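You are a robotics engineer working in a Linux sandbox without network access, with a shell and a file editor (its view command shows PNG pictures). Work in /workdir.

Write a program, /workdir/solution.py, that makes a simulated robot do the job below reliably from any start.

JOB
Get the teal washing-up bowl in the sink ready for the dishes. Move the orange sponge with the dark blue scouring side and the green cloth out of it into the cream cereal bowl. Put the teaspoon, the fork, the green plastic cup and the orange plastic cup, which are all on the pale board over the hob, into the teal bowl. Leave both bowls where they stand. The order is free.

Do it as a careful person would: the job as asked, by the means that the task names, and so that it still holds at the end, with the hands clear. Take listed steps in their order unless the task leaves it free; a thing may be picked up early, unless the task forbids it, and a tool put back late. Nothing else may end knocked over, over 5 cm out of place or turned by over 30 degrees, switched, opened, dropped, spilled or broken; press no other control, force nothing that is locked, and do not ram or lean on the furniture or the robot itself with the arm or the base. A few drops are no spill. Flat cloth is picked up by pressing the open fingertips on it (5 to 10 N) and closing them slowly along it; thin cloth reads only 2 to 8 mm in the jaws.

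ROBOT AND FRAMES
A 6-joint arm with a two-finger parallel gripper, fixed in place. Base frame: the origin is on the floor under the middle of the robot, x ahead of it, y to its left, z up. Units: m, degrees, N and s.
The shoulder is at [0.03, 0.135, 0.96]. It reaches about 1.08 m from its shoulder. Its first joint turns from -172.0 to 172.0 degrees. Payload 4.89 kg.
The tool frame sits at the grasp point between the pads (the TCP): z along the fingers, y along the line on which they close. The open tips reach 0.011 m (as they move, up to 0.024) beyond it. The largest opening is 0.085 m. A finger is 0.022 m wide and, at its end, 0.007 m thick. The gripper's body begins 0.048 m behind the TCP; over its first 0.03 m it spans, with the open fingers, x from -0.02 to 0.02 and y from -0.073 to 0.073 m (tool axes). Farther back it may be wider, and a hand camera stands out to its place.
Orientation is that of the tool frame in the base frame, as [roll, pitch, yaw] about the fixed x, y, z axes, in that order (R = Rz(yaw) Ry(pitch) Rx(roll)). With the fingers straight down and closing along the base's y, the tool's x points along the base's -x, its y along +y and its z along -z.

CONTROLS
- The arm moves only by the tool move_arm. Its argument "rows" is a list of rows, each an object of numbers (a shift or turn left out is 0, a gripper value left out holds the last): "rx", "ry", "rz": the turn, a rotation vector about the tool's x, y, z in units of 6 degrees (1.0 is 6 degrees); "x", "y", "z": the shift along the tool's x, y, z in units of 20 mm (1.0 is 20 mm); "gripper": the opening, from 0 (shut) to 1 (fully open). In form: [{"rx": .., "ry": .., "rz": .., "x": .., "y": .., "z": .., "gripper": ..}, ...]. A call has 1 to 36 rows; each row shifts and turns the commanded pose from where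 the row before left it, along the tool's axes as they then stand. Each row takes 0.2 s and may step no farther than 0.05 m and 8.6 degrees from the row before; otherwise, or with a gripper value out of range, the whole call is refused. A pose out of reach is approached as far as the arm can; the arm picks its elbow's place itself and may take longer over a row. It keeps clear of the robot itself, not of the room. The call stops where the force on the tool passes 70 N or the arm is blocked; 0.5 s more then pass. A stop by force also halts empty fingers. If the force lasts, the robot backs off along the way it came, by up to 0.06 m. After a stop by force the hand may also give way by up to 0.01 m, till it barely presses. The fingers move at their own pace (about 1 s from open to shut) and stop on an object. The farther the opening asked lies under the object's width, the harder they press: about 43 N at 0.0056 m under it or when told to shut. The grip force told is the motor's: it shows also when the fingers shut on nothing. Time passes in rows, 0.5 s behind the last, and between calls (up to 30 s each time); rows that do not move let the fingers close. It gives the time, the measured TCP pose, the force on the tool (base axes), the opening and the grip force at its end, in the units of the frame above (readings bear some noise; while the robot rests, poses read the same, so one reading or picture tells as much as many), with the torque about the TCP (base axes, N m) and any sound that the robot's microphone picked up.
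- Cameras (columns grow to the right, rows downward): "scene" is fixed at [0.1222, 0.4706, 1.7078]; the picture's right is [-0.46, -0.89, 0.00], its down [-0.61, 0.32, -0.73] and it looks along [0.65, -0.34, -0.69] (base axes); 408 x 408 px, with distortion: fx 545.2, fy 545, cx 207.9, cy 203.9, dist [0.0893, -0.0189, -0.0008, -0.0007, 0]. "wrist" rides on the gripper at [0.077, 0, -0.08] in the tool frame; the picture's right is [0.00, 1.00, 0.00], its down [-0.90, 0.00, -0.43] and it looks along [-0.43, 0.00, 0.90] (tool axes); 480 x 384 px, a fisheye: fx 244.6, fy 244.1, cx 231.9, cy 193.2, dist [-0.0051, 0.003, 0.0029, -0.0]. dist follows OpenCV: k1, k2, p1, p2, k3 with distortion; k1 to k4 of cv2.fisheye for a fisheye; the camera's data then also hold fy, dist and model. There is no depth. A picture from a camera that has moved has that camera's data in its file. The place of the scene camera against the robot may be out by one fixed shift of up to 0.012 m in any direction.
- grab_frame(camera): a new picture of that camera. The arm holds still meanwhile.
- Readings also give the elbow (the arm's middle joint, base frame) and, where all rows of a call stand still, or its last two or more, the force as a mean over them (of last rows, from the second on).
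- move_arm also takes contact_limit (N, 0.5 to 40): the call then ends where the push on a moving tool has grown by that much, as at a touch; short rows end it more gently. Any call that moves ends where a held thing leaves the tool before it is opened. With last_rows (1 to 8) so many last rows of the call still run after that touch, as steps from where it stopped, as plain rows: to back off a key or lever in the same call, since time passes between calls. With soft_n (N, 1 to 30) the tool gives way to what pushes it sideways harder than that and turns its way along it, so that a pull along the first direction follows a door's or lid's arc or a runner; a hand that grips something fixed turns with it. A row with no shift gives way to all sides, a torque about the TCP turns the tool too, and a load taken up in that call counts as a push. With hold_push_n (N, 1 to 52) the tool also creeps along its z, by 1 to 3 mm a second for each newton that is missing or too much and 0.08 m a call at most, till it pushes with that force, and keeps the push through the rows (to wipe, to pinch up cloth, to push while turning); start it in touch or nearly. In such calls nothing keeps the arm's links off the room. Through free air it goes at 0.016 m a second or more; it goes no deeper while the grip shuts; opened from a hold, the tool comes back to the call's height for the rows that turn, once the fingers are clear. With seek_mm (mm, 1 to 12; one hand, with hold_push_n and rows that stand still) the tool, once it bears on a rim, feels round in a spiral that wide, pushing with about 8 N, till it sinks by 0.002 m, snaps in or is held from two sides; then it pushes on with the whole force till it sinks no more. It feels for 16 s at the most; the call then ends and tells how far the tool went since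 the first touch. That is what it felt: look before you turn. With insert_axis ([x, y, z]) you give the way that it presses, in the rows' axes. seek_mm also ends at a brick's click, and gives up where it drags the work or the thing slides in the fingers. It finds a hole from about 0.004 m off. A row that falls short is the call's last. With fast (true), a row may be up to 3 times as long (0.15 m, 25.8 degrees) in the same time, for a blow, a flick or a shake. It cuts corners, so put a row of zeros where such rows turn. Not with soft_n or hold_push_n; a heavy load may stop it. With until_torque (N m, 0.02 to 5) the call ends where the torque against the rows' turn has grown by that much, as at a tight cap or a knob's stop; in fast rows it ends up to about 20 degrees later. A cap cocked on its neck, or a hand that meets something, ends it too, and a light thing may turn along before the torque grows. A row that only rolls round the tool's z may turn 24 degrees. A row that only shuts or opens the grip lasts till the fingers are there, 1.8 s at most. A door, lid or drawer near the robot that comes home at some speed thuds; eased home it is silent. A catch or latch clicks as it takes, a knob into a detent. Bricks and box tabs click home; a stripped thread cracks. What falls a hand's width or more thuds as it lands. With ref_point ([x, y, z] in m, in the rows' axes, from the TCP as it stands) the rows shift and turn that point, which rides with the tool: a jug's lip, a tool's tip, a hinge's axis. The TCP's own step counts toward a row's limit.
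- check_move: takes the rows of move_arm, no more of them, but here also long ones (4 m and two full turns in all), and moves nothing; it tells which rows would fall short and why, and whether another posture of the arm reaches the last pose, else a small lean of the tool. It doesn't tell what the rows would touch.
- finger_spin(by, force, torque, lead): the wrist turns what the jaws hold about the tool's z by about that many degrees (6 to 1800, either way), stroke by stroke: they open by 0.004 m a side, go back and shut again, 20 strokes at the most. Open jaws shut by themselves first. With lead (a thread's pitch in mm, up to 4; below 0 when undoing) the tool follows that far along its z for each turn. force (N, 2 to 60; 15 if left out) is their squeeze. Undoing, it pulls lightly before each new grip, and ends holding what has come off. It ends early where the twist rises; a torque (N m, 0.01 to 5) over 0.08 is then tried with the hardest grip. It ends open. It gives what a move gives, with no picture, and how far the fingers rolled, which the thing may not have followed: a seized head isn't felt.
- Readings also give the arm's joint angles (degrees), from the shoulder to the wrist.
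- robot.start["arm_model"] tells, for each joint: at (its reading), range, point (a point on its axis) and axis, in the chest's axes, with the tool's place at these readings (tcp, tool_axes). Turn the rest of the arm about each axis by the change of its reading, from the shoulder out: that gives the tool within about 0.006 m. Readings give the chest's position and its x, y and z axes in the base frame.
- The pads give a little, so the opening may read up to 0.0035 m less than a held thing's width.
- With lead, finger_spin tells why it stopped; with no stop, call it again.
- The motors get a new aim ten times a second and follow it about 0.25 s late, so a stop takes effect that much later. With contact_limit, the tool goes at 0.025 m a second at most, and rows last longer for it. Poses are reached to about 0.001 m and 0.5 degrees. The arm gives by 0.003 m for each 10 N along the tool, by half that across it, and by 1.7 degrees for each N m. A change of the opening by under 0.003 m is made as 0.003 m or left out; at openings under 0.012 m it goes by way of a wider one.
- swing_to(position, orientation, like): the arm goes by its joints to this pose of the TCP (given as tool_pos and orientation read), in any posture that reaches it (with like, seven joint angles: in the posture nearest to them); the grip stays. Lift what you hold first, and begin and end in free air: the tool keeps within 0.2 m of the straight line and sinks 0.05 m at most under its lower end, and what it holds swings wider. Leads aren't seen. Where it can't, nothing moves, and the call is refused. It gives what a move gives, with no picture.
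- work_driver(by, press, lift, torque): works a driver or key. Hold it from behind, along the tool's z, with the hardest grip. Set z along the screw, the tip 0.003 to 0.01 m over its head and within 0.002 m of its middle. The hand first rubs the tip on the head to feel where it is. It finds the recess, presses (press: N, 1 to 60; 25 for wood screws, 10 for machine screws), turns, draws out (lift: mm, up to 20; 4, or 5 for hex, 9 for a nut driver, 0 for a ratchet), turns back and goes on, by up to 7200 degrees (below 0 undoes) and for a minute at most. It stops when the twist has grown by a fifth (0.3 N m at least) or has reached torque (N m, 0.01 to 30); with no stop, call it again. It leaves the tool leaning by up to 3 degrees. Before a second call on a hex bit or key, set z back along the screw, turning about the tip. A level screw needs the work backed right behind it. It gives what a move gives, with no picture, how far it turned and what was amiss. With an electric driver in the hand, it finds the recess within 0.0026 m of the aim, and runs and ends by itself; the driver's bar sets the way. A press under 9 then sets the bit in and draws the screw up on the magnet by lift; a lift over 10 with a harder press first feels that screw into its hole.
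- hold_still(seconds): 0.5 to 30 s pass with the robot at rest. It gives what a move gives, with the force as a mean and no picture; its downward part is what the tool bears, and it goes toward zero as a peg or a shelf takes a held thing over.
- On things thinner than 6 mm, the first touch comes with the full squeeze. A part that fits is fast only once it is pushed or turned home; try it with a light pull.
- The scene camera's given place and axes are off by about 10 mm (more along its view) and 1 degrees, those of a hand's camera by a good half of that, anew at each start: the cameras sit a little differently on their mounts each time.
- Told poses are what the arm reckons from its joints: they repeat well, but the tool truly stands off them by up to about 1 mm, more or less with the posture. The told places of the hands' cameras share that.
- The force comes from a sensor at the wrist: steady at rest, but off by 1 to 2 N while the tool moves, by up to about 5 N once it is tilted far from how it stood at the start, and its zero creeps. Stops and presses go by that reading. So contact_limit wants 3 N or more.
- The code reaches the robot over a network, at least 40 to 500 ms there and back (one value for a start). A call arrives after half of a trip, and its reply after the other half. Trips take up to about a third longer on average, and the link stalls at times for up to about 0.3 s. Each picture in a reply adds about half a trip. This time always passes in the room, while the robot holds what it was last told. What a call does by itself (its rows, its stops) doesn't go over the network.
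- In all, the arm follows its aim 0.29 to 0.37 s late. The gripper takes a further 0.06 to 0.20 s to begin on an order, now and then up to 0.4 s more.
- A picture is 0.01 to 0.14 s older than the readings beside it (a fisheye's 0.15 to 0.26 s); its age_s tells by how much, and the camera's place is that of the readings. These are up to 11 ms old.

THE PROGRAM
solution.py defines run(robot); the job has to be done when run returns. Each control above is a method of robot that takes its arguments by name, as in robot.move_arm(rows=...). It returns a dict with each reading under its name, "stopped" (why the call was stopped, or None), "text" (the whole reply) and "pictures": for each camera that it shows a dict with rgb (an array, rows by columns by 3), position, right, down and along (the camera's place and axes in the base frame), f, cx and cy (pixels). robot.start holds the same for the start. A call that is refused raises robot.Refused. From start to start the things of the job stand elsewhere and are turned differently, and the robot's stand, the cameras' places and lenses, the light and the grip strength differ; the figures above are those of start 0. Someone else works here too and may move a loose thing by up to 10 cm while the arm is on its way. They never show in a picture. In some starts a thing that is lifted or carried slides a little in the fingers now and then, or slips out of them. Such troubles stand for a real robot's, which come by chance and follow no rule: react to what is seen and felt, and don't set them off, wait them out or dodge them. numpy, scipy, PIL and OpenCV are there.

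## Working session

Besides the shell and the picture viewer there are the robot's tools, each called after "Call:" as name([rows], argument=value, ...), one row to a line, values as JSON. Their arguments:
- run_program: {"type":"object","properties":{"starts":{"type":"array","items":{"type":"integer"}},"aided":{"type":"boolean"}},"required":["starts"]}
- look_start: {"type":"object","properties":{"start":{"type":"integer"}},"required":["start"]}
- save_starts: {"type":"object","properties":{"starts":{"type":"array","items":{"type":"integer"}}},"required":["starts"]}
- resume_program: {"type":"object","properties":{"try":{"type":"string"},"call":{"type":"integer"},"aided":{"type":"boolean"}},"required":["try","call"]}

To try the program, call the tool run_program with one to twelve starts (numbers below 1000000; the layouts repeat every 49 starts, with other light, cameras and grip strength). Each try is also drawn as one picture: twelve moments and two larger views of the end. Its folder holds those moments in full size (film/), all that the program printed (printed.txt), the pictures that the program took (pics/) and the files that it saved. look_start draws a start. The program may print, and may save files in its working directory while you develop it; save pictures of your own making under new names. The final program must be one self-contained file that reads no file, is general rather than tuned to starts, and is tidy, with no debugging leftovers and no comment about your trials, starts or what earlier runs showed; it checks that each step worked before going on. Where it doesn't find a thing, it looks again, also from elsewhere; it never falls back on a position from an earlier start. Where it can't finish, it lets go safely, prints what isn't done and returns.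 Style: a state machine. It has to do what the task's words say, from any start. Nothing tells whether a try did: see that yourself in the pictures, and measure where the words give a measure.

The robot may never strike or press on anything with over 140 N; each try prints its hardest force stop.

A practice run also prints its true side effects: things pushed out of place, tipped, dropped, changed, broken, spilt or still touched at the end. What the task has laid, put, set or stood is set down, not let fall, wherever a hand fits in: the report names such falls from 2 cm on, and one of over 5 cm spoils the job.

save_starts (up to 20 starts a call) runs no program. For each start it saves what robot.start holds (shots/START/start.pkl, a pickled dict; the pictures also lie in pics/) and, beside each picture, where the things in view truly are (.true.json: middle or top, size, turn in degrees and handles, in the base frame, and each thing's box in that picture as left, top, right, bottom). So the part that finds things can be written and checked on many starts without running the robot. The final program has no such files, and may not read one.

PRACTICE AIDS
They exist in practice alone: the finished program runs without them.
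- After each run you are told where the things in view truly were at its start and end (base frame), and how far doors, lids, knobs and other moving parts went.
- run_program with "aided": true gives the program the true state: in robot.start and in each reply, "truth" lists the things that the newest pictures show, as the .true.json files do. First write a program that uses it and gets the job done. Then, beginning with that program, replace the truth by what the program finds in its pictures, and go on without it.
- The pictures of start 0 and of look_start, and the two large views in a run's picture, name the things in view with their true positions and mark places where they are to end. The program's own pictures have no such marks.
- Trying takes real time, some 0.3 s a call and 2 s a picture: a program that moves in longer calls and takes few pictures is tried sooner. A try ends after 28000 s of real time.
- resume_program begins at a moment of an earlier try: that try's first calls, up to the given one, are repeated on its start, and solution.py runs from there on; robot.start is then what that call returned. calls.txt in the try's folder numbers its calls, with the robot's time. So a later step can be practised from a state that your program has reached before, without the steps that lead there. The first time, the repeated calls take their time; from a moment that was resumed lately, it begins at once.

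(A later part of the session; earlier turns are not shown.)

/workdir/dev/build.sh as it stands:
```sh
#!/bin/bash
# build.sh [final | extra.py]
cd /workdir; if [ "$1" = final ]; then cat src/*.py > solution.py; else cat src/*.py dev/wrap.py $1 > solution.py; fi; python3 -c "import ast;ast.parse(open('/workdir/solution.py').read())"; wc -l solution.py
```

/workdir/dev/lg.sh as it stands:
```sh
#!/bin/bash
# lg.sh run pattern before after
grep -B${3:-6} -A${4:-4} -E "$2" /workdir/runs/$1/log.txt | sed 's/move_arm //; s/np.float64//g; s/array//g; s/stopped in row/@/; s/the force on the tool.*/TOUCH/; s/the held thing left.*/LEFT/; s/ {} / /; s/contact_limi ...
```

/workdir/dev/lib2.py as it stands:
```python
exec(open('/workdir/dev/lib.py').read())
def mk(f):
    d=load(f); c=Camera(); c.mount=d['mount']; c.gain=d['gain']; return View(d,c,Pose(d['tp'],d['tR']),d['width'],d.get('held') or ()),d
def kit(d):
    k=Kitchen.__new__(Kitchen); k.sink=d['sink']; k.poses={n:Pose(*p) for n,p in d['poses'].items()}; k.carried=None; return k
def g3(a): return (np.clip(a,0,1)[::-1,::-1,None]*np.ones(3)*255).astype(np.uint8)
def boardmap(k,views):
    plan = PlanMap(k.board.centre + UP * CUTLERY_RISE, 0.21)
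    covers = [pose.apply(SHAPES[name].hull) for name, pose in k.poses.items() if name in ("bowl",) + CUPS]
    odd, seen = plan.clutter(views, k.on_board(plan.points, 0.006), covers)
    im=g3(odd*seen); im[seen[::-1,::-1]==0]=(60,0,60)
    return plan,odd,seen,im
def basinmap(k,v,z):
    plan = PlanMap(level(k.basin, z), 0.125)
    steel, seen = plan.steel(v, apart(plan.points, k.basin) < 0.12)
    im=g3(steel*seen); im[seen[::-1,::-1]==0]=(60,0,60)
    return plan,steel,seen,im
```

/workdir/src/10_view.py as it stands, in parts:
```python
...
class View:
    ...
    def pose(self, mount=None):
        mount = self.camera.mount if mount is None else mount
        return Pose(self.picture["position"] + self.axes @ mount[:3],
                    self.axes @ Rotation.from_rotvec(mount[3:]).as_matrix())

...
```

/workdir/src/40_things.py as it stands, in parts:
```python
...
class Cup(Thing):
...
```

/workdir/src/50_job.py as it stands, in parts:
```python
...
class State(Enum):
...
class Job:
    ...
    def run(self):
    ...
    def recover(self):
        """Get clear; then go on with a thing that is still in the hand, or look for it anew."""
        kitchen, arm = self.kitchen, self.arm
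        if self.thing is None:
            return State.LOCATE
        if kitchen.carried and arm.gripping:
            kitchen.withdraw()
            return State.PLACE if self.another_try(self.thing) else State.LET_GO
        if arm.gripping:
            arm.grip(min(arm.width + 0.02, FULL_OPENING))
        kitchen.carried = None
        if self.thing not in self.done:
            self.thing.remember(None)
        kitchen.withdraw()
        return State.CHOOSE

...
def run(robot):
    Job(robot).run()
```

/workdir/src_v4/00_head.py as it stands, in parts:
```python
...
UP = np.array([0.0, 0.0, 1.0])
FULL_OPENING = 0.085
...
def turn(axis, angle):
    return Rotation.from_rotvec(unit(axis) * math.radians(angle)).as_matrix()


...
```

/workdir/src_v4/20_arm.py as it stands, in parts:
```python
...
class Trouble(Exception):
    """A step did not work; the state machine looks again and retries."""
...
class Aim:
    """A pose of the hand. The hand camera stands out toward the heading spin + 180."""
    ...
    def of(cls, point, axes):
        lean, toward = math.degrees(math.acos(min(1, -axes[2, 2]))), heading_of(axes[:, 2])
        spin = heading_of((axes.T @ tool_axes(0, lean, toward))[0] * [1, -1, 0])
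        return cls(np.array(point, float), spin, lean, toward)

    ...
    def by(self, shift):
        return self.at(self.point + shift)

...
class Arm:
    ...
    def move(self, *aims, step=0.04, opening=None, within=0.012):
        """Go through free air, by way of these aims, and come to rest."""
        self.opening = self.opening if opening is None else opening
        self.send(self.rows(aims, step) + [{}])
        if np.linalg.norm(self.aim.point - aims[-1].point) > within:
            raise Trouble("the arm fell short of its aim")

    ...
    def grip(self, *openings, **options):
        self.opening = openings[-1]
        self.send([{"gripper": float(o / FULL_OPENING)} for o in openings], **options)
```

```bash
cd /workdir; for s in 297 308 302 305 306; do echo == $s; grep -E "^#|picture" runs/035_start$s/log.txt | grep -B2 -A7 "no longer" | sed 's/np.float64//g; s/array//g' | cut -c1-150 | grep -v "picture.*wrist$" ; grep -B2 "no longer" runs/035_start$s/log.txt | cut -c1-120; done; dev/lg.sh 035_start326 'GRASP:' 8 8; cat dev/t28.py
```

```text
== 297
# GRASP: the fork is no longer under the fingers
# Moving the fork.
# grip fork [0.7346 0.3466 0.9379] -14 15 -104 pose (([0.7281, 0.3427, 0.919 ]), -14)
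78 move_arm 3 {} t 183.8 [0.733, 0.4348, 0.9608] F [0.9, 0.1, 0.7] w 0.0244 0.0  
79 picture 22 wrist
# GRASP: the fork is no longer under the fingers
== 308
# GRASP: the fork is no longer under the fingers
# Moving the fork.
# grip fork [0.7654 0.3907 0.9386] 24 0 -3 pose (([0.7701, 0.3925, 0.919 ]), -156)
81 move_arm 3 {} t 194.9 [0.7387, 0.3606, 0.9615] F [-0.4, 0.3, 1.2] w 0.0245 0.0  
82 picture 22 wrist
# GRASP: the fork is no longer under the fingers
== 302
# GRASP: the teaspoon is no longer under the fingers
# Moving the teaspoon.
# grip teaspoon [0.7944 0.3469 0.9376] 15 0 -75 pose (([0.7897, 0.3457, 0.919 ]), 15)
62 move_arm 3 {} t 149.5 [0.7214, 0.3274, 0.9605] F [0.4, 0.0, 0.1] w 0.0234 0.1  
63 picture 18 wrist
# GRASP: the teaspoon is no longer under the fingers
== 305
# GRASP: the fork is no longer under the fingers
# Moving the fork.
# grip fork [0.7881 0.357  0.9381] 11 8 -79 pose (([0.7935, 0.3554, 0.919 ]), -169)
81 move_arm 3 {} t 196.3 [0.7459, 0.425, 0.9606] F [-0.1, 0.4, 0.6] w 0.0236 0.1  
82 picture 22 wrist
# GRASP: the fork is no longer under the fingers
== 306
# GRASP: the fork is no longer under the fingers
# Moving the fork.
# grip fork [0.703 0.376 0.938] 178 0 24 pose (([0.6982, 0.3761, 0.919 ]), -2)
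81 move_arm 3 {} t 185.8 [0.7525, 0.4191, 0.9607] F [-0.3, 0.0, -0.1] w 0.0238 0.0  
82 picture 22 wrist
# GRASP: the fork is no longer under the fingers
# Moving the cloth.
14 4 t 22.1 [0.7489, -0.1956, 1.0805] F [-0.7, -1.4, -0.3] w 0.0851 0.2  
15 picture 8 wrist
16 8 t 25.5 [0.786, -0.1951, 1.0035] F [-0.2, -0.7, -0.1] w 0.0605 0.0  
17 5 t 27.3 [0.816, -0.1945, 0.8644] F [-0.6, -1.5, -0.1] w 0.0605 0.0  
18 20 {'cl': 4} t 31.1 [0.8169, -0.1944, 0.8042] F [-0.1, -0.8, 1.9] w 0.0605 0.4 @ 15: TOUCH
19 3 {'hold_push_n': 7} t 32.5 [0.8171, -0.1941, 0.8029] F [-1.1, -0.6, 4.7] w 0.0607 0.7  
20 12 {'hold_push_n': 7} t 35.7 [0.8174, -0.1931, 0.8066] F [-1.3, -0.6, 3.1] w 0.0345 0.2 @ 5: LEFT
# GRASP: @ 5: LEFT
21 20 t 40.5 [0.7861, -0.2095, 1.1189] F [-0.5, -0.1, -0.6] w 0.0071 21.6  
# Moving the cloth.
22 7 t 43.7 [0.7502, -0.1948, 1.0799] F [-1.0, -1.4, -1.3] w 0.0851 0.0  
23 picture 9 wrist
24 8 t 46.9 [0.7765, -0.1995, 1.0042] F [-0.2, -0.7, 0.8] w 0.06 0.1  
25 5 t 48.6 [0.8055, -0.2005, 0.8639] F [-1.3, -0.2, -0.2] w 0.06 0.2  
26 19 {'cl': 4} t 52.2 [0.8065, -0.2, 0.8057] F [-0.6, -0.4, 2.5] w 0.0605 0.2 @ 14: TOUCH
27 3 {'hold_push_n': 7} t 53.5 [0.8067, -0.1999, 0.8043] F [-0.4, -0.1, 5.4] w 0.0607 0.9  
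exec(open('/workdir/dev/lib2.py').read())
ims=[]
def draw(im,plan,name,pose,col):
    half=np.array(CUTLERY[name]); e=np.vstack([half,half[::-1]*[1,-1]]); P=pose.apply(np.c_[e,0*e[:,0]])
    rc=(P[:,:2]-plan.origin[:2])/CELL; px=(plan.size-1-rc[:,::-1]).round().astype(np.int32)
    cv2.polylines(im,[px],True,col,1)
for f in sys.argv[1:]:
    v,d=mk(f'/workdir/runs/{f}_wrist.pkl'); k=kit(d)
    names=[n for n in CUTLERY if n in k.poses and not k.put_away(n)]; n=min(names,key=lambda n:apart(k.poses[n].centre,d['tp']))
    plan,odd,seen,im=boardmap(k,[v]); im=np.ascontiguousarray(im); p=plan.settle(n,k.poses[n],odd,seen)
    print(f,plan.profile(n,p,odd,seen).round(2)); draw(im,plan,n,p,(255,0,0))
    ims+=[(v.rgb*255).clip(0,255).astype(np.uint8),cv2.resize(im,(384,384))]
rows=[np.hstack(ims[i:i+4]) for i in range(0,len(ims),4)]
from PIL import Image
Image.fromarray(np.vstack(rows)).resize((int(rows[0].shape[1]*.7),int(384*len(rows)*.7))).save('/workdir/viz/s.png')
```

```bash
cd /workdir; python3 - <<'E'
def edit(p, pairs):
    s=open(p).read()
    for a,b in pairs:
        assert s.count(a)==1,(a,s.count(a)); s=s.replace(a,b)
    open(p,'w').write(s)
edit('src/50_job.py',[('''        if arm.gripping:
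            arm.grip(min(arm.width + 0.02, FULL_OPENING))
''','''        if arm.gripping or arm.opening < arm.width - 0.005:
            arm.grip(min(arm.width + 0.02, FULL_OPENING))
''')])
E
dev/build.sh; for f in runs/0[12]*/log.txt runs/03*/log.txt; do awk -v f=$f '/^# Moving the/{t=$4" "$5} /left the tool/&&/^# [A-Z]+:/{print f, $2, t}' $f; done | sed 's/runs.//; s/.log.txt//' | tr '\n' ';'
```

```text
1595 solution.py
016_start0 GRASP: fork. ;016_start0 PLACE: fork. ;017_start1 PLACE: sponge. ;017_start10 PLACE: sponge. ;017_start12 PLACE: sponge. ;017_start2 PLACE: sponge. ;017_start3 PLACE: sponge. ;017_start3 GRASP: fork. ;017_start5 PLACE: sponge. ;017_start8 PLACE: sponge. ;033_start27 GRASP: cloth. ;033_start27 GRASP: sponge. ;033_start27 GRASP: sponge. ;033_start27 GRASP: sponge. ;033_start27 GRASP: sponge. ;033_start27 GRASP: sponge. ;035_start326 GRASP: cloth. ;
```

View /workdir/runs/035_start304/film.png

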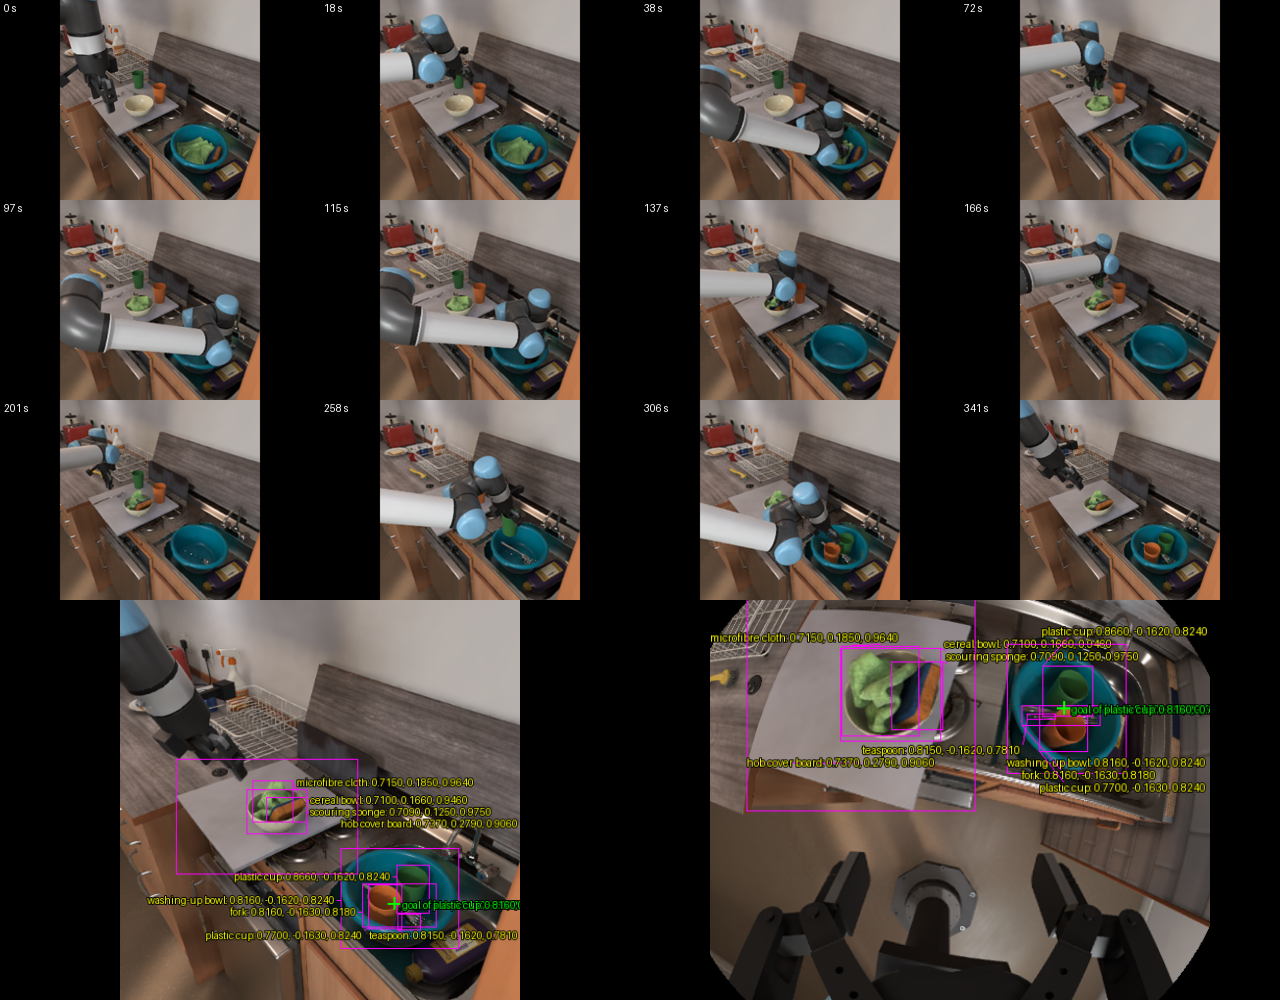

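Call:
run_program(starts=[1015,1016,1017,1018,1021,1022,1023,1025,1026,1027,1028,1013], aided=false)

```text
start 1015: the program ran to its end; ended at 293 s after 142 calls; force stops 0; side effects: none; picture: runs/036_start1015/film.png
truly, at the start (base frame, m): scouring sponge middle [0.945, -0.279, 0.819]; cereal bowl middle [0.79, 0.13, 0.946], turned -90.0 degrees; microfibre cloth middle [0.924, -0.188, 0.792], its own corners [[0.868, -0.124, 0.842], [0.839, -0.26, 0.805], [0.975, -0.196, 0.812], [0.997, -0.16, 0.824]], 41% lying open; teaspoon middle [0.839, 0.313, 0.919], turned -5.0 degrees; washing-up bowl middle [0.916, -0.211, 0.824], turned -87.0 degrees; fork middle [0.79, 0.37, 0.923], turned 0.0 degrees; plastic cup middle [0.944, 0.115, 0.962], turned -52.0 degrees; plastic cup middle [0.976, 0.373, 0.962], turned 178.0 degrees
truly, at the end (base frame, m): scouring sponge middle [0.785, 0.098, 0.976]; cereal bowl middle [0.791, 0.135, 0.946], turned -93.0 degrees; microfibre cloth middle [0.802, 0.158, 0.964], its own corners [[0.801, 0.153, 0.923], [0.792, 0.09, 0.935], [0.81, 0.135, 0.938], [0.821, 0.136, 0.923]], 22% lying open; teaspoon middle [0.917, -0.212, 0.781], turned -80.0 degrees; washing-up bowl middle [0.917, -0.214, 0.824], turned -87.0 degrees; fork middle [0.916, -0.212, 0.816], turned 101.0 degrees; plastic cup middle [0.868, -0.215, 0.824], turned -73.0 degrees; plastic cup middle [0.965, -0.203, 0.824], turned 143.0 degrees; hob cover board middle [0.837, 0.229, 0.906], turned -93.0 degrees
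truly, parts that move: flame guard turns from 0 (shut) to 94 (open) degrees: 94 at the start, 94 to 94 on the way, 94 at the end; rear ring knob turns from 0 (shut) to 150 (open) degrees: 0 at the start, 0 to 0 on the way, 0 at the end; front ring knob turns from 0 (shut) to 150 (open) degrees: 0 at the start, 0 to 0 on the way, 0 at the end; large ring knob turns from 0 (shut) to 150 (open) degrees: 0 at the start, 0 to 0 on the way, 0 at the end; folding leaf turns from 0 (shut) to 165 (open) degrees: -0 at the start, -0 to -0 on the way, -0 at the end; sink plug's pull ring turns from 0 (shut) to 180 (open) degrees: -0 at the start, -0 to -0 on the way, -0 at the end; worktop lid turns from 0 (shut) to 97 (open) degrees: 97 at the start, 97 to 97 on the way, 97 at the end; tap spout turns from 0 (shut) to 90 (open) degrees: 0 at the start, 0 to 0 on the way, 0 at the end
The job is done.

start 1016: the program ran to its end; ended at 301 s after 142 calls; force stops 0; side effects: none; picture: runs/036_start1016/film.png
truly, at the start (base frame, m): scouring sponge middle [0.895, -0.229, 0.819]; cereal bowl middle [0.737, 0.158, 0.946], turned 13.0 degrees; microfibre cloth middle [0.874, -0.138, 0.792], its own corners [[0.818, -0.074, 0.842], [0.789, -0.21, 0.805], [0.925, -0.146, 0.812], [0.947, -0.11, 0.824]], 41% lying open; teaspoon middle [0.691, 0.307, 0.919], turned 176.0 degrees; washing-up bowl middle [0.866, -0.16, 0.824], turned -87.0 degrees; fork middle [0.713, 0.39, 0.923], turned -6.0 degrees; plastic cup middle [0.898, 0.145, 0.962], turned -9.0 degrees; plastic cup middle [0.926, 0.267, 0.962], turned 55.0 degrees
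truly, at the end (base frame, m): scouring sponge middle [0.736, 0.127, 0.974]; cereal bowl middle [0.737, 0.164, 0.946], turned 12.0 degrees; microfibre cloth middle [0.737, 0.19, 0.964], its own corners [[0.712, 0.182, 0.923], [0.706, 0.142, 0.932], [0.778, 0.193, 0.949], [0.764, 0.184, 0.926]], 15% lying open; teaspoon middle [0.865, -0.168, 0.781], turned 100.0 degrees; washing-up bowl middle [0.867, -0.165, 0.824], turned -87.0 degrees; fork middle [0.865, -0.163, 0.817], turned 100.0 degrees; plastic cup middle [0.818, -0.165, 0.824], turned -33.0 degrees; plastic cup middle [0.914, -0.152, 0.824], turned 14.0 degrees
truly, parts that move: flame guard turns from 0 (shut) to 94 (open) degrees: 94 at the start, 94 to 94 on the way, 94 at the end; rear ring knob turns from 0 (shut) to 150 (open) degrees: 0 at the start, 0 to 0 on the way, 0 at the end; front ring knob turns from 0 (shut) to 150 (open) degrees: 0 at the start, 0 to 0 on the way, 0 at the end; large ring knob turns from 0 (shut) to 150 (open) degrees: 0 at the start, 0 to 0 on the way, 0 at the end; folding leaf turns from 0 (shut) to 165 (open) degrees: -0 at the start, -0 to -0 on the way, -0 at the end; sink plug's pull ring turns from 0 (shut) to 180 (open) degrees: -0 at the start, -0 to -0 on the way, -0 at the end; tap spout turns from 0 (shut) to 90 (open) degrees: 0 at the start, 0 to 0 on the way, 0 at the end; hot tap turns from 0 (shut) to 120 (open) degrees: 0 at the start, 0 to 0 on the way, 0 at the end
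The job is done.

start 1017: the program ran to its end; ended at 322 s after 141 calls; force stops 0; side effects: none; picture: runs/036_start1017/film.png
truly, at the start (base frame, m): scouring sponge middle [0.945, -0.179, 0.819]; cereal bowl middle [0.776, 0.235, 0.946], turned -61.0 degrees; microfibre cloth middle [0.924, -0.088, 0.792], its own corners [[0.868, -0.024, 0.842], [0.839, -0.16, 0.805], [0.975, -0.096, 0.812], [0.997, -0.06, 0.824]], 41% lying open; teaspoon middle [0.79, 0.38, 0.919], turned 0.0 degrees; washing-up bowl middle [0.916, -0.11, 0.824], turned -87.0 degrees; fork middle [0.734, 0.468, 0.923], turned 21.0 degrees; plastic cup middle [0.956, 0.207, 0.962], turned -7.0 degrees; plastic cup middle [0.984, 0.402, 0.962], turned 19.0 degrees
truly, at the end (base frame, m): scouring sponge middle [0.778, 0.206, 0.98]; cereal bowl middle [0.781, 0.246, 0.946], turned -63.0 degrees; microfibre cloth middle [0.788, 0.271, 0.963], its own corners [[0.756, 0.264, 0.924], [0.753, 0.252, 0.932], [0.819, 0.282, 0.952], [0.805, 0.265, 0.923]], 16% lying open; teaspoon middle [0.914, -0.109, 0.781], turned 99.0 degrees; washing-up bowl middle [0.915, -0.108, 0.824], turned -87.0 degrees; fork middle [0.915, -0.11, 0.817], turned -80.0 degrees; plastic cup middle [0.865, -0.107, 0.824], turned -27.0 degrees; plastic cup middle [0.963, -0.108, 0.824], turned -11.0 degrees
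truly, parts that move: flame guard turns from 0 (shut) to 94 (open) degrees: 94 at the start, 94 to 94 on the way, 94 at the end; front ring knob turns from 0 (shut) to 150 (open) degrees: 0 at the start, 0 to 0 on the way, 0 at the end; rear ring knob turns from 0 (shut) to 150 (open) degrees: 0 at the start, 0 to 0 on the way, 0 at the end; large ring knob turns from 0 (shut) to 150 (open) degrees: 0 at the start, 0 to 0 on the way, 0 at the end; folding leaf turns from 0 (shut) to 165 (open) degrees: -0 at the start, -0 to -0 on the way, -0 at the end; sink plug's pull ring turns from 0 (shut) to 180 (open) degrees: -0 at the start, -0 to -0 on the way, -0 at the end; worktop lid turns from 0 (shut) to 97 (open) degrees: 97 at the start, 97 to 97 on the way, 97 at the end; tap spout turns from 0 (shut) to 90 (open) degrees: 0 at the start, 0 to 0 on the way, 0 at the end
The job is done.

start 1018: the program ran to its end; ended at 325 s after 143 calls; force stops 0; side effects: none; picture: runs/036_start1018/film.png
truly, at the start (base frame, m): scouring sponge middle [0.845, -0.279, 0.819]; cereal bowl middle [0.665, 0.118, 0.946], turned 60.0 degrees; microfibre cloth middle [0.824, -0.188, 0.792], its own corners [[0.768, -0.124, 0.842], [0.739, -0.26, 0.805], [0.875, -0.196, 0.812], [0.897, -0.16, 0.824]], 41% lying open; teaspoon middle [0.68, 0.302, 0.919], turned -156.0 degrees; washing-up bowl middle [0.816, -0.211, 0.824], turned -87.0 degrees; fork middle [0.76, 0.394, 0.923], turned 10.0 degrees; plastic cup middle [0.826, 0.123, 0.962], turned 106.0 degrees; plastic cup middle [0.846, 0.237, 0.962], turned 114.0 degrees
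truly, at the end (base frame, m): scouring sponge middle [0.663, 0.097, 0.978]; cereal bowl middle [0.664, 0.127, 0.946], turned 59.0 degrees; microfibre cloth middle [0.672, 0.146, 0.964], its own corners [[0.666, 0.176, 0.946], [0.628, 0.139, 0.929], [0.689, 0.147, 0.924], [0.685, 0.165, 0.933]], 16% lying open; teaspoon middle [0.816, -0.208, 0.781], turned -81.0 degrees; washing-up bowl middle [0.815, -0.208, 0.824], turned -87.0 degrees; fork middle [0.817, -0.21, 0.816], turned -80.0 degrees; plastic cup middle [0.769, -0.221, 0.824], turned 101.0 degrees; plastic cup middle [0.865, -0.207, 0.824], turned 73.0 degrees; hob cover board middle [0.737, 0.229, 0.906], turned -93.0 degrees
truly, parts that move: flame guard turns from 0 (shut) to 94 (open) degrees: 94 at the start, 94 to 94 on the way, 94 at the end; rear ring knob turns from 0 (shut) to 150 (open) degrees: 0 at the start, 0 to 0 on the way, 0 at the end; front ring knob turns from 0 (shut) to 150 (open) degrees: 0 at the start, 0 to 0 on the way, 0 at the end; folding leaf turns from 0 (shut) to 165 (open) degrees: -0 at the start, -0 to -0 on the way, -0 at the end; sink plug's pull ring turns from 0 (shut) to 180 (open) degrees: -0 at the start, -0 to -0 on the way, -0 at the end; tap spout turns from 0 (shut) to 90 (open) degrees: 0 at the start, 0 to 0 on the way, 0 at the end; hot tap turns from 0 (shut) to 120 (open) degrees: 0 at the start, 0 to 0 on the way, 0 at the end; cold tap turns from 0 (shut) to 120 (open) degrees: 0 at the start, 0 to 0 on the way, 0 at the end
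The job is done.

start 1021: the program ran to its end; ended at 320 s after 142 calls; force stops 0; side effects: none; picture: runs/036_start1021/film.png
truly, at the start (base frame, m): scouring sponge middle [0.895, -0.179, 0.819]; cereal bowl middle [0.73, 0.212, 0.946], turned -109.0 degrees; microfibre cloth middle [0.874, -0.088, 0.792], its own corners [[0.818, -0.024, 0.842], [0.789, -0.16, 0.805], [0.925, -0.096, 0.812], [0.947, -0.06, 0.824]], 41% lying open; teaspoon middle [0.738, 0.341, 0.919], turned -4.0 degrees; washing-up bowl middle [0.866, -0.11, 0.824], turned -87.0 degrees; fork middle [0.701, 0.47, 0.923], turned -146.0 degrees; plastic cup middle [0.934, 0.204, 0.962], turned -70.0 degrees; plastic cup middle [0.915, 0.466, 0.962], turned 144.0 degrees
truly, at the end (base frame, m): scouring sponge middle [0.728, 0.185, 0.972]; cereal bowl middle [0.73, 0.215, 0.946], turned -109.0 degrees; microfibre cloth middle [0.738, 0.238, 0.962], its own corners [[0.703, 0.23, 0.923], [0.704, 0.178, 0.935], [0.749, 0.216, 0.93], [0.776, 0.249, 0.95]], 17% lying open; teaspoon middle [0.868, -0.116, 0.781], turned 100.0 degrees; washing-up bowl middle [0.866, -0.11, 0.824], turned -87.0 degrees; fork middle [0.866, -0.107, 0.816], turned 100.0 degrees; plastic cup middle [0.817, -0.111, 0.824], turned -91.0 degrees; plastic cup middle [0.914, -0.098, 0.824], turned 108.0 degrees
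truly, parts that move: flame guard turns from 0 (shut) to 94 (open) degrees: 94 at the start, 94 to 94 on the way, 94 at the end; rear ring knob turns from 0 (shut) to 150 (open) degrees: 0 at the start, 0 to 0 on the way, 0 at the end; front ring knob turns from 0 (shut) to 150 (open) degrees: 0 at the start, 0 to 0 on the way, 0 at the end; folding leaf turns from 0 (shut) to 165 (open) degrees: -0 at the start, -0 to -0 on the way, -0 at the end; sink plug's pull ring turns from 0 (shut) to 180 (open) degrees: -0 at the start, -0 to -0 on the way, -0 at the end; worktop lid turns from 0 (shut) to 97 (open) degrees: 97 at the start, 97 to 97 on the way, 97 at the end; tap spout turns from 0 (shut) to 90 (open) degrees: 0 at the start, 0 to 0 on the way, 0 at the end; hot tap turns from 0 (shut) to 120 (open) degrees: 0 at the start, 0 to 0 on the way, 0 at the end
The job is done.

start 1022: the program ran to its end; ended at 321 s after 141 calls; force stops 0; side effects: none; picture: runs/036_start1022/film.png
truly, at the start (base frame, m): scouring sponge middle [0.945, -0.279, 0.819]; cereal bowl middle [0.79, 0.13, 0.946], turned -90.0 degrees; microfibre cloth middle [0.924, -0.188, 0.792], its own corners [[0.868, -0.124, 0.842], [0.839, -0.26, 0.805], [0.975, -0.196, 0.812], [0.997, -0.16, 0.824]], 41% lying open; teaspoon middle [0.809, 0.271, 0.919], turned -172.0 degrees; washing-up bowl middle [0.916, -0.211, 0.824], turned -87.0 degrees; fork middle [0.773, 0.365, 0.923], turned 175.0 degrees; plastic cup middle [0.925, 0.073, 0.962], turned -162.0 degrees; plastic cup middle [0.947, 0.296, 0.962], turned -82.0 degrees
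truly, at the end (base frame, m): scouring sponge middle [0.789, 0.106, 0.974]; cereal bowl middle [0.79, 0.139, 0.946], turned -91.0 degrees; microfibre cloth middle [0.799, 0.163, 0.961], its own corners [[0.78, 0.195, 0.949], [0.748, 0.148, 0.935], [0.805, 0.168, 0.925], [0.803, 0.188, 0.94]], 17% lying open; teaspoon middle [0.914, -0.211, 0.781], turned 101.0 degrees; washing-up bowl middle [0.916, -0.21, 0.824], turned -87.0 degrees; fork middle [0.916, -0.21, 0.818], turned 101.0 degrees; plastic cup middle [0.868, -0.208, 0.824], turned 173.0 degrees; plastic cup middle [0.966, -0.209, 0.824], turned -110.0 degrees; hob cover board middle [0.837, 0.229, 0.906], turned -93.0 degrees
truly, parts that move: flame guard turns from 0 (shut) to 94 (open) degrees: 94 at the start, 94 to 94 on the way, 94 at the end; rear ring knob turns from 0 (shut) to 150 (open) degrees: 0 at the start, 0 to 0 on the way, 0 at the end; front ring knob turns from 0 (shut) to 150 (open) degrees: 0 at the start, 0 to 0 on the way, 0 at the end; large ring knob turns from 0 (shut) to 150 (open) degrees: 0 at the start, 0 to 0 on the way, 0 at the end; folding leaf turns from 0 (shut) to 165 (open) degrees: -0 at the start, -0 to -0 on the way, -0 at the end; sink plug's pull ring turns from 0 (shut) to 180 (open) degrees: -0 at the start, -0 to -0 on the way, -0 at the end; worktop lid turns from 0 (shut) to 97 (open) degrees: 97 at the start, 97 to 97 on the way, 97 at the end; tap spout turns from 0 (shut) to 90 (open) degrees: 0 at the start, 0 to 0 on the way, 0 at the end
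The job is done.

start 1023: the program ran to its end; ended at 307 s after 142 calls; force stops 0; side effects: none; picture: runs/036_start1023/film.png
truly, at the start (base frame, m): scouring sponge middle [0.945, -0.279, 0.819]; cereal bowl middle [0.769, 0.118, 0.946], turned 98.0 degrees; microfibre cloth middle [0.924, -0.188, 0.792], its own corners [[0.868, -0.124, 0.842], [0.839, -0.26, 0.805], [0.975, -0.196, 0.812], [0.997, -0.16, 0.824]], 41% lying open; teaspoon middle [0.747, 0.281, 0.919], turned -167.0 degrees; washing-up bowl middle [0.916, -0.211, 0.824], turned -87.0 degrees; fork middle [0.805, 0.379, 0.923], turned -4.0 degrees; plastic cup middle [0.937, 0.088, 0.962], turned -167.0 degrees; plastic cup middle [0.955, 0.255, 0.962], turned 151.0 degrees
truly, at the end (base frame, m): scouring sponge middle [0.77, 0.091, 0.975]; cereal bowl middle [0.77, 0.126, 0.946], turned 99.0 degrees; microfibre cloth middle [0.775, 0.153, 0.963], its own corners [[0.75, 0.171, 0.94], [0.737, 0.14, 0.927], [0.804, 0.144, 0.93], [0.78, 0.174, 0.938]], 17% lying open; teaspoon middle [0.914, -0.216, 0.781], turned 100.0 degrees; washing-up bowl middle [0.916, -0.211, 0.824], turned -87.0 degrees; fork middle [0.914, -0.209, 0.817], turned 101.0 degrees; plastic cup middle [0.87, -0.222, 0.824], turned -166.0 degrees; plastic cup middle [0.965, -0.209, 0.824], turned 122.0 degrees; hob cover board middle [0.837, 0.229, 0.906], turned -93.0 degrees
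truly, parts that move: flame guard turns from 0 (shut) to 94 (open) degrees: 94 at the start, 94 to 94 on the way, 94 at the end; rear ring knob turns from 0 (shut) to 150 (open) degrees: 0 at the start, 0 to 0 on the way, 0 at the end; front ring knob turns from 0 (shut) to 150 (open) degrees: 0 at the start, 0 to 0 on the way, 0 at the end; large ring knob turns from 0 (shut) to 150 (open) degrees: 0 at the start, 0 to 0 on the way, 0 at the end; folding leaf turns from 0 (shut) to 165 (open) degrees: -0 at the start, -0 to -0 on the way, -0 at the end; sink plug's pull ring turns from 0 (shut) to 180 (open) degrees: -0 at the start, -0 to -0 on the way, -0 at the end; worktop lid turns from 0 (shut) to 97 (open) degrees: 97 at the start, 97 to 97 on the way, 97 at the end; tap spout turns from 0 (shut) to 90 (open) degrees: 0 at the start, 0 to 0 on the way, 0 at the end
The job is done.

start 1025: the program ran to its end; ended at 318 s after 141 calls; force stops 0; side effects: none; picture: runs/036_start1025/film.png
truly, at the start (base frame, m): scouring sponge middle [0.895, -0.279, 0.819]; cereal bowl middle [0.716, 0.14, 0.946], turned -18.0 degrees; microfibre cloth middle [0.874, -0.188, 0.792], its own corners [[0.818, -0.124, 0.842], [0.789, -0.26, 0.805], [0.925, -0.196, 0.812], [0.947, -0.16, 0.824]], 41% lying open; teaspoon middle [0.74, 0.28, 0.919], turned 0.0 degrees; washing-up bowl middle [0.866, -0.21, 0.824], turned -87.0 degrees; fork middle [0.761, 0.379, 0.923], turned -153.0 degrees; plastic cup middle [0.909, 0.104, 0.962], turned -94.0 degrees; plastic cup middle [0.914, 0.298, 0.962], turned -172.0 degrees
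truly, at the end (base frame, m): scouring sponge middle [0.715, 0.116, 0.98]; cereal bowl middle [0.715, 0.15, 0.946], turned -20.0 degrees; microfibre cloth middle [0.714, 0.174, 0.965], its own corners [[0.712, 0.198, 0.938], [0.729, 0.14, 0.924], [0.766, 0.172, 0.946], [0.735, 0.196, 0.94]], 14% lying open; teaspoon middle [0.869, -0.206, 0.781], turned -82.0 degrees; washing-up bowl middle [0.871, -0.209, 0.824], turned -87.0 degrees; fork middle [0.87, -0.207, 0.816], turned 101.0 degrees; plastic cup middle [0.823, -0.207, 0.824], turned -115.0 degrees; plastic cup middle [0.919, -0.194, 0.824], turned 154.0 degrees
truly, parts that move: flame guard turns from 0 (shut) to 94 (open) degrees: 94 at the start, 94 to 94 on the way, 94 at the end; front ring knob turns from 0 (shut) to 150 (open) degrees: 0 at the start, 0 to 0 on the way, 0 at the end; rear ring knob turns from 0 (shut) to 150 (open) degrees: 0 at the start, 0 to 0 on the way, 0 at the end; large ring knob turns from 0 (shut) to 150 (open) degrees: 0 at the start, 0 to 0 on the way, 0 at the end; folding leaf turns from 0 (shut) to 165 (open) degrees: -0 at the start, -0 to -0 on the way, -0 at the end; sink plug's pull ring turns from 0 (shut) to 180 (open) degrees: -0 at the start, -0 to -0 on the way, -0 at the end; tap spout turns from 0 (shut) to 90 (open) degrees: 0 at the start, 0 to 0 on the way, 0 at the end; hot tap turns from 0 (shut) to 120 (open) degrees: 0 at the start, 0 to 0 on the way, 0 at the end
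The job is done.

start 1026: the program ran to its end; ended at 336 s after 143 calls; force stops 0; side effects: none; picture: runs/036_start1026/film.png
truly, at the start (base frame, m): scouring sponge middle [0.845, -0.229, 0.819]; cereal bowl middle [0.721, 0.174, 0.946], turned -161.0 degrees; microfibre cloth middle [0.824, -0.138, 0.792], its own corners [[0.768, -0.074, 0.842], [0.739, -0.21, 0.805], [0.875, -0.146, 0.812], [0.897, -0.11, 0.824]], 41% lying open; teaspoon middle [0.69, 0.33, 0.919], turned 0.0 degrees; washing-up bowl middle [0.816, -0.161, 0.824], turned -87.0 degrees; fork middle [0.657, 0.388, 0.923], turned 169.0 degrees; plastic cup middle [0.884, 0.159, 0.962], turned -9.0 degrees; plastic cup middle [0.871, 0.402, 0.962], turned -28.0 degrees
truly, at the end (base frame, m): scouring sponge middle [0.72, 0.152, 0.972]; cereal bowl middle [0.721, 0.183, 0.946], turned -161.0 degrees; microfibre cloth middle [0.726, 0.207, 0.965], its own corners [[0.702, 0.231, 0.943], [0.716, 0.162, 0.923], [0.745, 0.209, 0.926], [0.731, 0.235, 0.942]], 16% lying open; teaspoon middle [0.814, -0.165, 0.781], turned 100.0 degrees; washing-up bowl middle [0.815, -0.158, 0.824], turned -88.0 degrees; fork middle [0.814, -0.158, 0.818], turned 100.0 degrees; plastic cup middle [0.766, -0.158, 0.824], turned -30.0 degrees; plastic cup middle [0.868, -0.158, 0.824], turned -63.0 degrees
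truly, parts that move: flame guard turns from 0 (shut) to 94 (open) degrees: 94 at the start, 94 to 94 on the way, 94 at the end; front ring knob turns from 0 (shut) to 150 (open) degrees: 0 at the start, 0 to 0 on the way, 0 at the end; folding leaf turns from 0 (shut) to 165 (open) degrees: -0 at the start, -0 to -0 on the way, -0 at the end; large ring knob turns from 0 (shut) to 150 (open) degrees: 0 at the start, 0 to 0 on the way, 0 at the end; tap spout turns from 0 (shut) to 90 (open) degrees: 0 at the start, 0 to 0 on the way, 0 at the end; sink plug's pull ring turns from 0 (shut) to 180 (open) degrees: -0 at the start, -0 to -0 on the way, -0 at the end; worktop lid turns from 0 (shut) to 97 (open) degrees: 97 at the start, 97 to 97 on the way, 97 at the end; hot tap turns from 0 (shut) to 120 (open) degrees: 0 at the start, 0 to 0 on the way, 0 at the end
The job is done.

start 1027: the program ran to its end; ended at 286 s after 141 calls; force stops 0; side effects: none; picture: runs/036_start1027/film.png
truly, at the start (base frame, m): scouring sponge middle [0.895, -0.279, 0.819]; cereal bowl middle [0.734, 0.106, 0.946], turned -14.0 degrees; microfibre cloth middle [0.874, -0.188, 0.792], its own corners [[0.818, -0.124, 0.842], [0.789, -0.26, 0.805], [0.925, -0.196, 0.812], [0.947, -0.16, 0.824]], 41% lying open; teaspoon middle [0.798, 0.26, 0.919], turned 16.0 degrees; washing-up bowl middle [0.866, -0.21, 0.824], turned -87.0 degrees; fork middle [0.631, 0.32, 0.923], turned 98.0 degrees; plastic cup middle [0.919, 0.089, 0.962], turned -110.0 degrees; plastic cup middle [0.945, 0.366, 0.962], turned -66.0 degrees
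truly, at the end (base frame, m): scouring sponge middle [0.733, 0.083, 0.975]; cereal bowl middle [0.733, 0.113, 0.946], turned -16.0 degrees; microfibre cloth middle [0.744, 0.137, 0.965], its own corners [[0.72, 0.149, 0.93], [0.715, 0.102, 0.922], [0.771, 0.113, 0.929], [0.728, 0.181, 1.014]], 19% lying open; teaspoon middle [0.866, -0.212, 0.781], turned -80.0 degrees; washing-up bowl middle [0.866, -0.213, 0.824], turned -87.0 degrees; fork middle [0.867, -0.211, 0.817], turned 100.0 degrees; plastic cup middle [0.819, -0.214, 0.824], turned -131.0 degrees; plastic cup middle [0.914, -0.2, 0.824], turned -104.0 degrees; hob cover board middle [0.787, 0.229, 0.906], turned -93.0 degrees
truly, parts that move: flame guard turns from 0 (shut) to 94 (open) degrees: 94 at the start, 94 to 94 on the way, 94 at the end; rear ring knob turns from 0 (shut) to 150 (open) degrees: 0 at the start, 0 to 0 on the way, 0 at the end; front ring knob turns from 0 (shut) to 150 (open) degrees: 0 at the start, 0 to 0 on the way, 0 at the end; folding leaf turns from 0 (shut) to 165 (open) degrees: -0 at the start, -0 to -0 on the way, -0 at the end; worktop lid turns from 0 (shut) to 97 (open) degrees: 97 at the start, 97 to 97 on the way, 97 at the end; tap spout turns from 0 (shut) to 90 (open) degrees: 0 at the start, 0 to 0 on the way, 0 at the end; sink plug's pull ring turns from 0 (shut) to 180 (open) degrees: -0 at the start, -0 to -0 on the way, -0 at the end; hot tap turns from 0 (shut) to 120 (open) degrees: 0 at the start, 0 to 0 on the way, 0 at the end
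The job is done.

start 1028: the program ran to its end; ended at 311 s after 143 calls; force stops 0; side effects: none; picture: runs/036_start1028/film.png
truly, at the start (base frame, m): scouring sponge middle [0.945, -0.229, 0.819]; cereal bowl middle [0.79, 0.18, 0.946], turned -90.0 degrees; microfibre cloth middle [0.924, -0.138, 0.792], its own corners [[0.868, -0.074, 0.842], [0.839, -0.21, 0.805], [0.975, -0.146, 0.812], [0.997, -0.11, 0.824]], 41% lying open; teaspoon middle [0.823, 0.335, 0.919], turned -180.0 degrees; washing-up bowl middle [0.916, -0.161, 0.824], turned -87.0 degrees; fork middle [0.688, 0.289, 0.923], turned 91.0 degrees; plastic cup middle [0.962, 0.149, 0.962], turned -150.0 degrees; plastic cup middle [0.982, 0.306, 0.962], turned 114.0 degrees; hob cover board middle [0.837, 0.279, 0.906], turned -93.0 degrees
truly, at the end (base frame, m): scouring sponge middle [0.787, 0.146, 0.973]; cereal bowl middle [0.79, 0.181, 0.946], turned -90.0 degrees; microfibre cloth middle [0.806, 0.207, 0.968], its own corners [[0.801, 0.159, 0.922], [0.797, 0.141, 0.932], [0.835, 0.192, 0.936], [0.825, 0.192, 0.927]], 22% lying open; teaspoon middle [0.916, -0.164, 0.781], turned -81.0 degrees; washing-up bowl middle [0.916, -0.163, 0.824], turned -87.0 degrees; fork middle [0.915, -0.161, 0.817], turned 101.0 degrees; plastic cup middle [0.87, -0.176, 0.824], turned -150.0 degrees; plastic cup middle [0.965, -0.151, 0.824], turned 83.0 degrees
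truly, parts that move: flame guard turns from 0 (shut) to 94 (open) degrees: 94 at the start, 94 to 94 on the way, 94 at the end; front ring knob turns from 0 (shut) to 150 (open) degrees: 0 at the start, 0 to 0 on the way, 0 at the end; folding leaf turns from 0 (shut) to 165 (open) degrees: -0 at the start, -0 to -0 on the way, -0 at the end; sink plug's pull ring turns from 0 (shut) to 180 (open) degrees: -0 at the start, -0 to -0 on the way, -0 at the end; worktop lid turns from 0 (shut) to 97 (open) degrees: 97 at the start, 97 to 97 on the way, 97 at the end; tap spout turns from 0 (shut) to 90 (open) degrees: 0 at the start, 0 to 0 on the way, 0 at the end; hot tap turns from 0 (shut) to 120 (open) degrees: 0 at the start, 0 to 0 on the way, 0 at the end; cold tap turns from 0 (shut) to 120 (open) degrees: 0 at the start, 0 to 0 on the way, 0 at the end
The job is done.

start 1013: the program ran to its end; ended at 358 s after 160 calls; force stops 0; side effects: none; picture: runs/036_start1013/film.png
truly, at the start (base frame, m): scouring sponge middle [0.845, -0.279, 0.819]; cereal bowl middle [0.661, 0.124, 0.946], turned -65.0 degrees; microfibre cloth middle [0.824, -0.188, 0.792], its own corners [[0.768, -0.124, 0.842], [0.739, -0.26, 0.805], [0.875, -0.196, 0.812], [0.897, -0.16, 0.824]], 41% lying open; teaspoon middle [0.69, 0.28, 0.919], turned 0.0 degrees; washing-up bowl middle [0.816, -0.21, 0.824], turned -87.0 degrees; fork middle [0.675, 0.367, 0.923], turned 25.0 degrees; plastic cup middle [0.838, 0.066, 0.962], turned 109.0 degrees; plastic cup middle [0.855, 0.258, 0.962], turned 69.0 degrees
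truly, at the end (base frame, m): scouring sponge middle [0.66, 0.096, 0.974]; cereal bowl middle [0.661, 0.133, 0.946], turned -66.0 degrees; microfibre cloth middle [0.667, 0.156, 0.962], its own corners [[0.644, 0.179, 0.94], [0.645, 0.106, 0.924], [0.685, 0.153, 0.923], [0.672, 0.179, 0.937]], 17% lying open; teaspoon middle [0.817, -0.209, 0.781], turned -81.0 degrees; washing-up bowl middle [0.816, -0.212, 0.824], turned -87.0 degrees; fork middle [0.816, -0.211, 0.817], turned 101.0 degrees; plastic cup middle [0.771, -0.224, 0.824], turned 109.0 degrees; plastic cup middle [0.866, -0.199, 0.824], turned 35.0 degrees; hob cover board middle [0.737, 0.229, 0.906], turned -93.0 degrees
truly, parts that move: flame guard turns from 0 (shut) to 94 (open) degrees: 94 at the start, 94 to 94 on the way, 94 at the end; front ring knob turns from 0 (shut) to 150 (open) degrees: 0 at the start, 0 to 0 on the way, 0 at the end; rear ring knob turns from 0 (shut) to 150 (open) degrees: 0 at the start, 0 to 0 on the way, 0 at the end; folding leaf turns from 0 (shut) to 165 (open) degrees: -0 at the start, -0 to -0 on the way, -0 at the end; sink plug's pull ring turns from 0 (shut) to 180 (open) degrees: -0 at the start, -0 to -0 on the way, -0 at the end; worktop lid turns from 0 (shut) to 97 (open) degrees: 97 at the start, 97 to 97 on the way, 97 at the end; tap spout turns from 0 (shut) to 90 (open) degrees: 0 at the start, 0 to 0 on the way, 0 at the end; hot tap turns from 0 (shut) to 120 (open) degrees: 0 at the start, 0 to 0 on the way, 0 at the end
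LIFT: stopped in row 8: the held thing left the tool; the commanded po
The job is done.
```

```bash
cd /workdir; dev/lg.sh 036_start1013 'LIFT:' 7 26
```

```text
80 3 t 194.3 [0.6834, 0.3689, 0.9607] F [0.5, 0.0, 0.7] w 0.024 0.0  
81 picture 22 wrist
82 7 {'cl': 3.0} t 196.8 [0.6832, 0.3695, 0.9358] F [0.7, -0.1, 1.5] w 0.024 0.1 @ 7: TOUCH
83 2 t 198.0 [0.6832, 0.3695, 0.9379] F [0.0, -0.1, 0.6] w 0.024 0.1  
84 1 t 199.4 [0.6832, 0.3696, 0.938] F [0.2, 0.1, 0.9] w 0.0072 30.1  
# grip fork [0.6832 0.3696 0.938 ] 24 0 159 pose (([0.6786, 0.3673, 0.919 ]), 24)
85 8 t 201.8 [0.6829, 0.3694, 1.0176] F [-0.3, 0.0, 0.6] w 0.0 24.3 @ 8: LEFT
# LIFT: @ 8: LEFT
86 7 t 204.0 [0.6828, 0.3697, 1.1198] F [0.4, 0.2, 0.0] w 0.0 24.0  
# Moving the fork.
87 30 t 212.0 [0.701, 0.0891, 1.1402] F [-0.4, 1.2, -0.4] w 0.0852 0.1  
88 picture 23 wrist
89 8 t 214.7 [0.7242, 0.271, 1.1402] F [-0.3, 1.1, 0.1] w 0.0852 0.1  
90 picture 24 wrist
91 7 t 217.3 [0.5856, 0.2397, 1.1392] F [-0.4, 1.1, -0.1] w 0.0852 0.0  
92 picture 25 wrist
93 36 t 226.2 [0.628, 0.3236, 1.0926] F [0.7, 0.3, 0.5] w 0.0852 0.0  
94 11 t 229.2 [0.6388, 0.3453, 1.0507] F [0.5, 0.1, 0.9] w 0.0852 0.2  
95 picture 26 wrist
96 5 t 232.3 [0.6399, 0.3473, 1.0064] F [0.2, -0.1, 1.0] w 0.0235 0.1  
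97 3 t 233.7 [0.6398, 0.3474, 0.9606] F [0.5, 0.7, 0.7] w 0.0235 0.0  
98 picture 27 wrist
99 7 {'cl': 3.0} t 236.1 [0.6406, 0.3481, 0.9358] F [0.5, 0.3, 1.9] w 0.0235 0.0 @ 7: TOUCH
100 2 t 237.3 [0.6404, 0.3482, 0.9379] F [0.1, 0.2, 0.4] w 0.0235 0.1  
101 1 t 238.7 [0.6404, 0.3482, 0.9379] F [0.1, 0.4, 0.4] w 0.0072 29.6  
# grip fork [0.6404 0.3482 0.9379] 179 0 179 pose (([0.6351, 0.3478, 0.919 ]), -1)
102 8 t 241.1 [0.6404, 0.3482, 1.0174] F [0.1, 0.0, -0.1] w 0.0072 30.1  
103 36 t 249.8 [0.7801, -0.1887, 1.126] F [-0.3, 0.1, -0.1] w 0.0072 29.8  
104 6 t 251.8 [0.7849, -0.206, 1.0211] F [0.4, 0.3, 0.6] w 0.0072 29.6  
105 picture 28 wrist
106 8 t 254.5 [0.8155, -0.206, 0.8742] F [0.5, -0.2, 1.0] w 0.0072 30.1  
107 17 {'cl': 3.0} t 257.3 [0.8154, -0.2057, 0.8324] F [0.8, 0.1, 1.8] w 0.0072 29.7 @ 11: TOUCH
108 1 t 258.5 [0.8154, -0.2057, 0.8324] F [0.5, 0.0, 1.2] w 0.024 0.0  
109 9 t 261.1 [0.786, -0.2131, 1.0003] F [0.3, 0.2, 0.2] w 0.024 0.0  
```

```bash
cd /workdir; cat dev/x7.py; cat > dev/x8.py <<'E'

def experiment(job):
    k, arm = job.kitchen, job.arm
    for t in job.things[:4]: job.done.add(t)
    for t in job.things[:4]: job.tries[t] = 99
    job.review = lambda: State.PARK
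    old = Cup.lift; n = []
    def lift(self):
        if self.name == 'green cup' and not n:
            n.append(1); a = self.grip_aim
            arm.move(a.by(UP*0.03), step=0.015)
            R = turn(a.pose.axes[:, 1], 1) ; s = 1 if (R @ a.pose.axes)[2, 2] < a.pose.axes[2, 2] else -1
            b = Aim.of(a.point + UP*0.0 + [-0.02, 0, 0.012], turn(a.pose.axes[:, 1], s*40) @ a.pose.axes)
            arm.move(b, step=0.01); arm.grip(FULL_OPENING); arm.move(b.by(UP*0.08))
            raise Trouble('staged drop')
        old(self)
    Cup.lift = lift
    job.run()
E
dev/build.sh dev/x8.py
```

```text
def experiment(job):
    V = int(os.getcwd().split('start')[-1]) % 4
    T = {t.name: t for t in job.things}
    k, arm = job.kitchen, job.arm
    s = T['sponge']; job.things = [T['cloth'], s]
    first = [True]
    if V < 3:
        old = s.grasp
        def grasp():
            if first[0]:
                first[0] = False
                top, heading, tilt = s.stance()
                s.stand_up(top, heading, 70); s.look_in_basin()
            say('# flat', s.flat, s.pose.centre.round(3), [t['centre'] for t in job.box['truth'] if 'sponge' in t['name']])
            old()
        s.grasp = grasp
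    else:
        old = s.place
        def place():
            if first[0]:
                first[0] = False
                a = Aim(k.board.centre + [0, .02, .09], 0, 30, 90)
                arm.travel(a, 1.14); arm.grip(.06); arm.move(a.by([0, -.02, .05])); arm.grip(0.0); raise Trouble('injected')
            old()
        s.place = place
    job.run()
1613 solution.py
```

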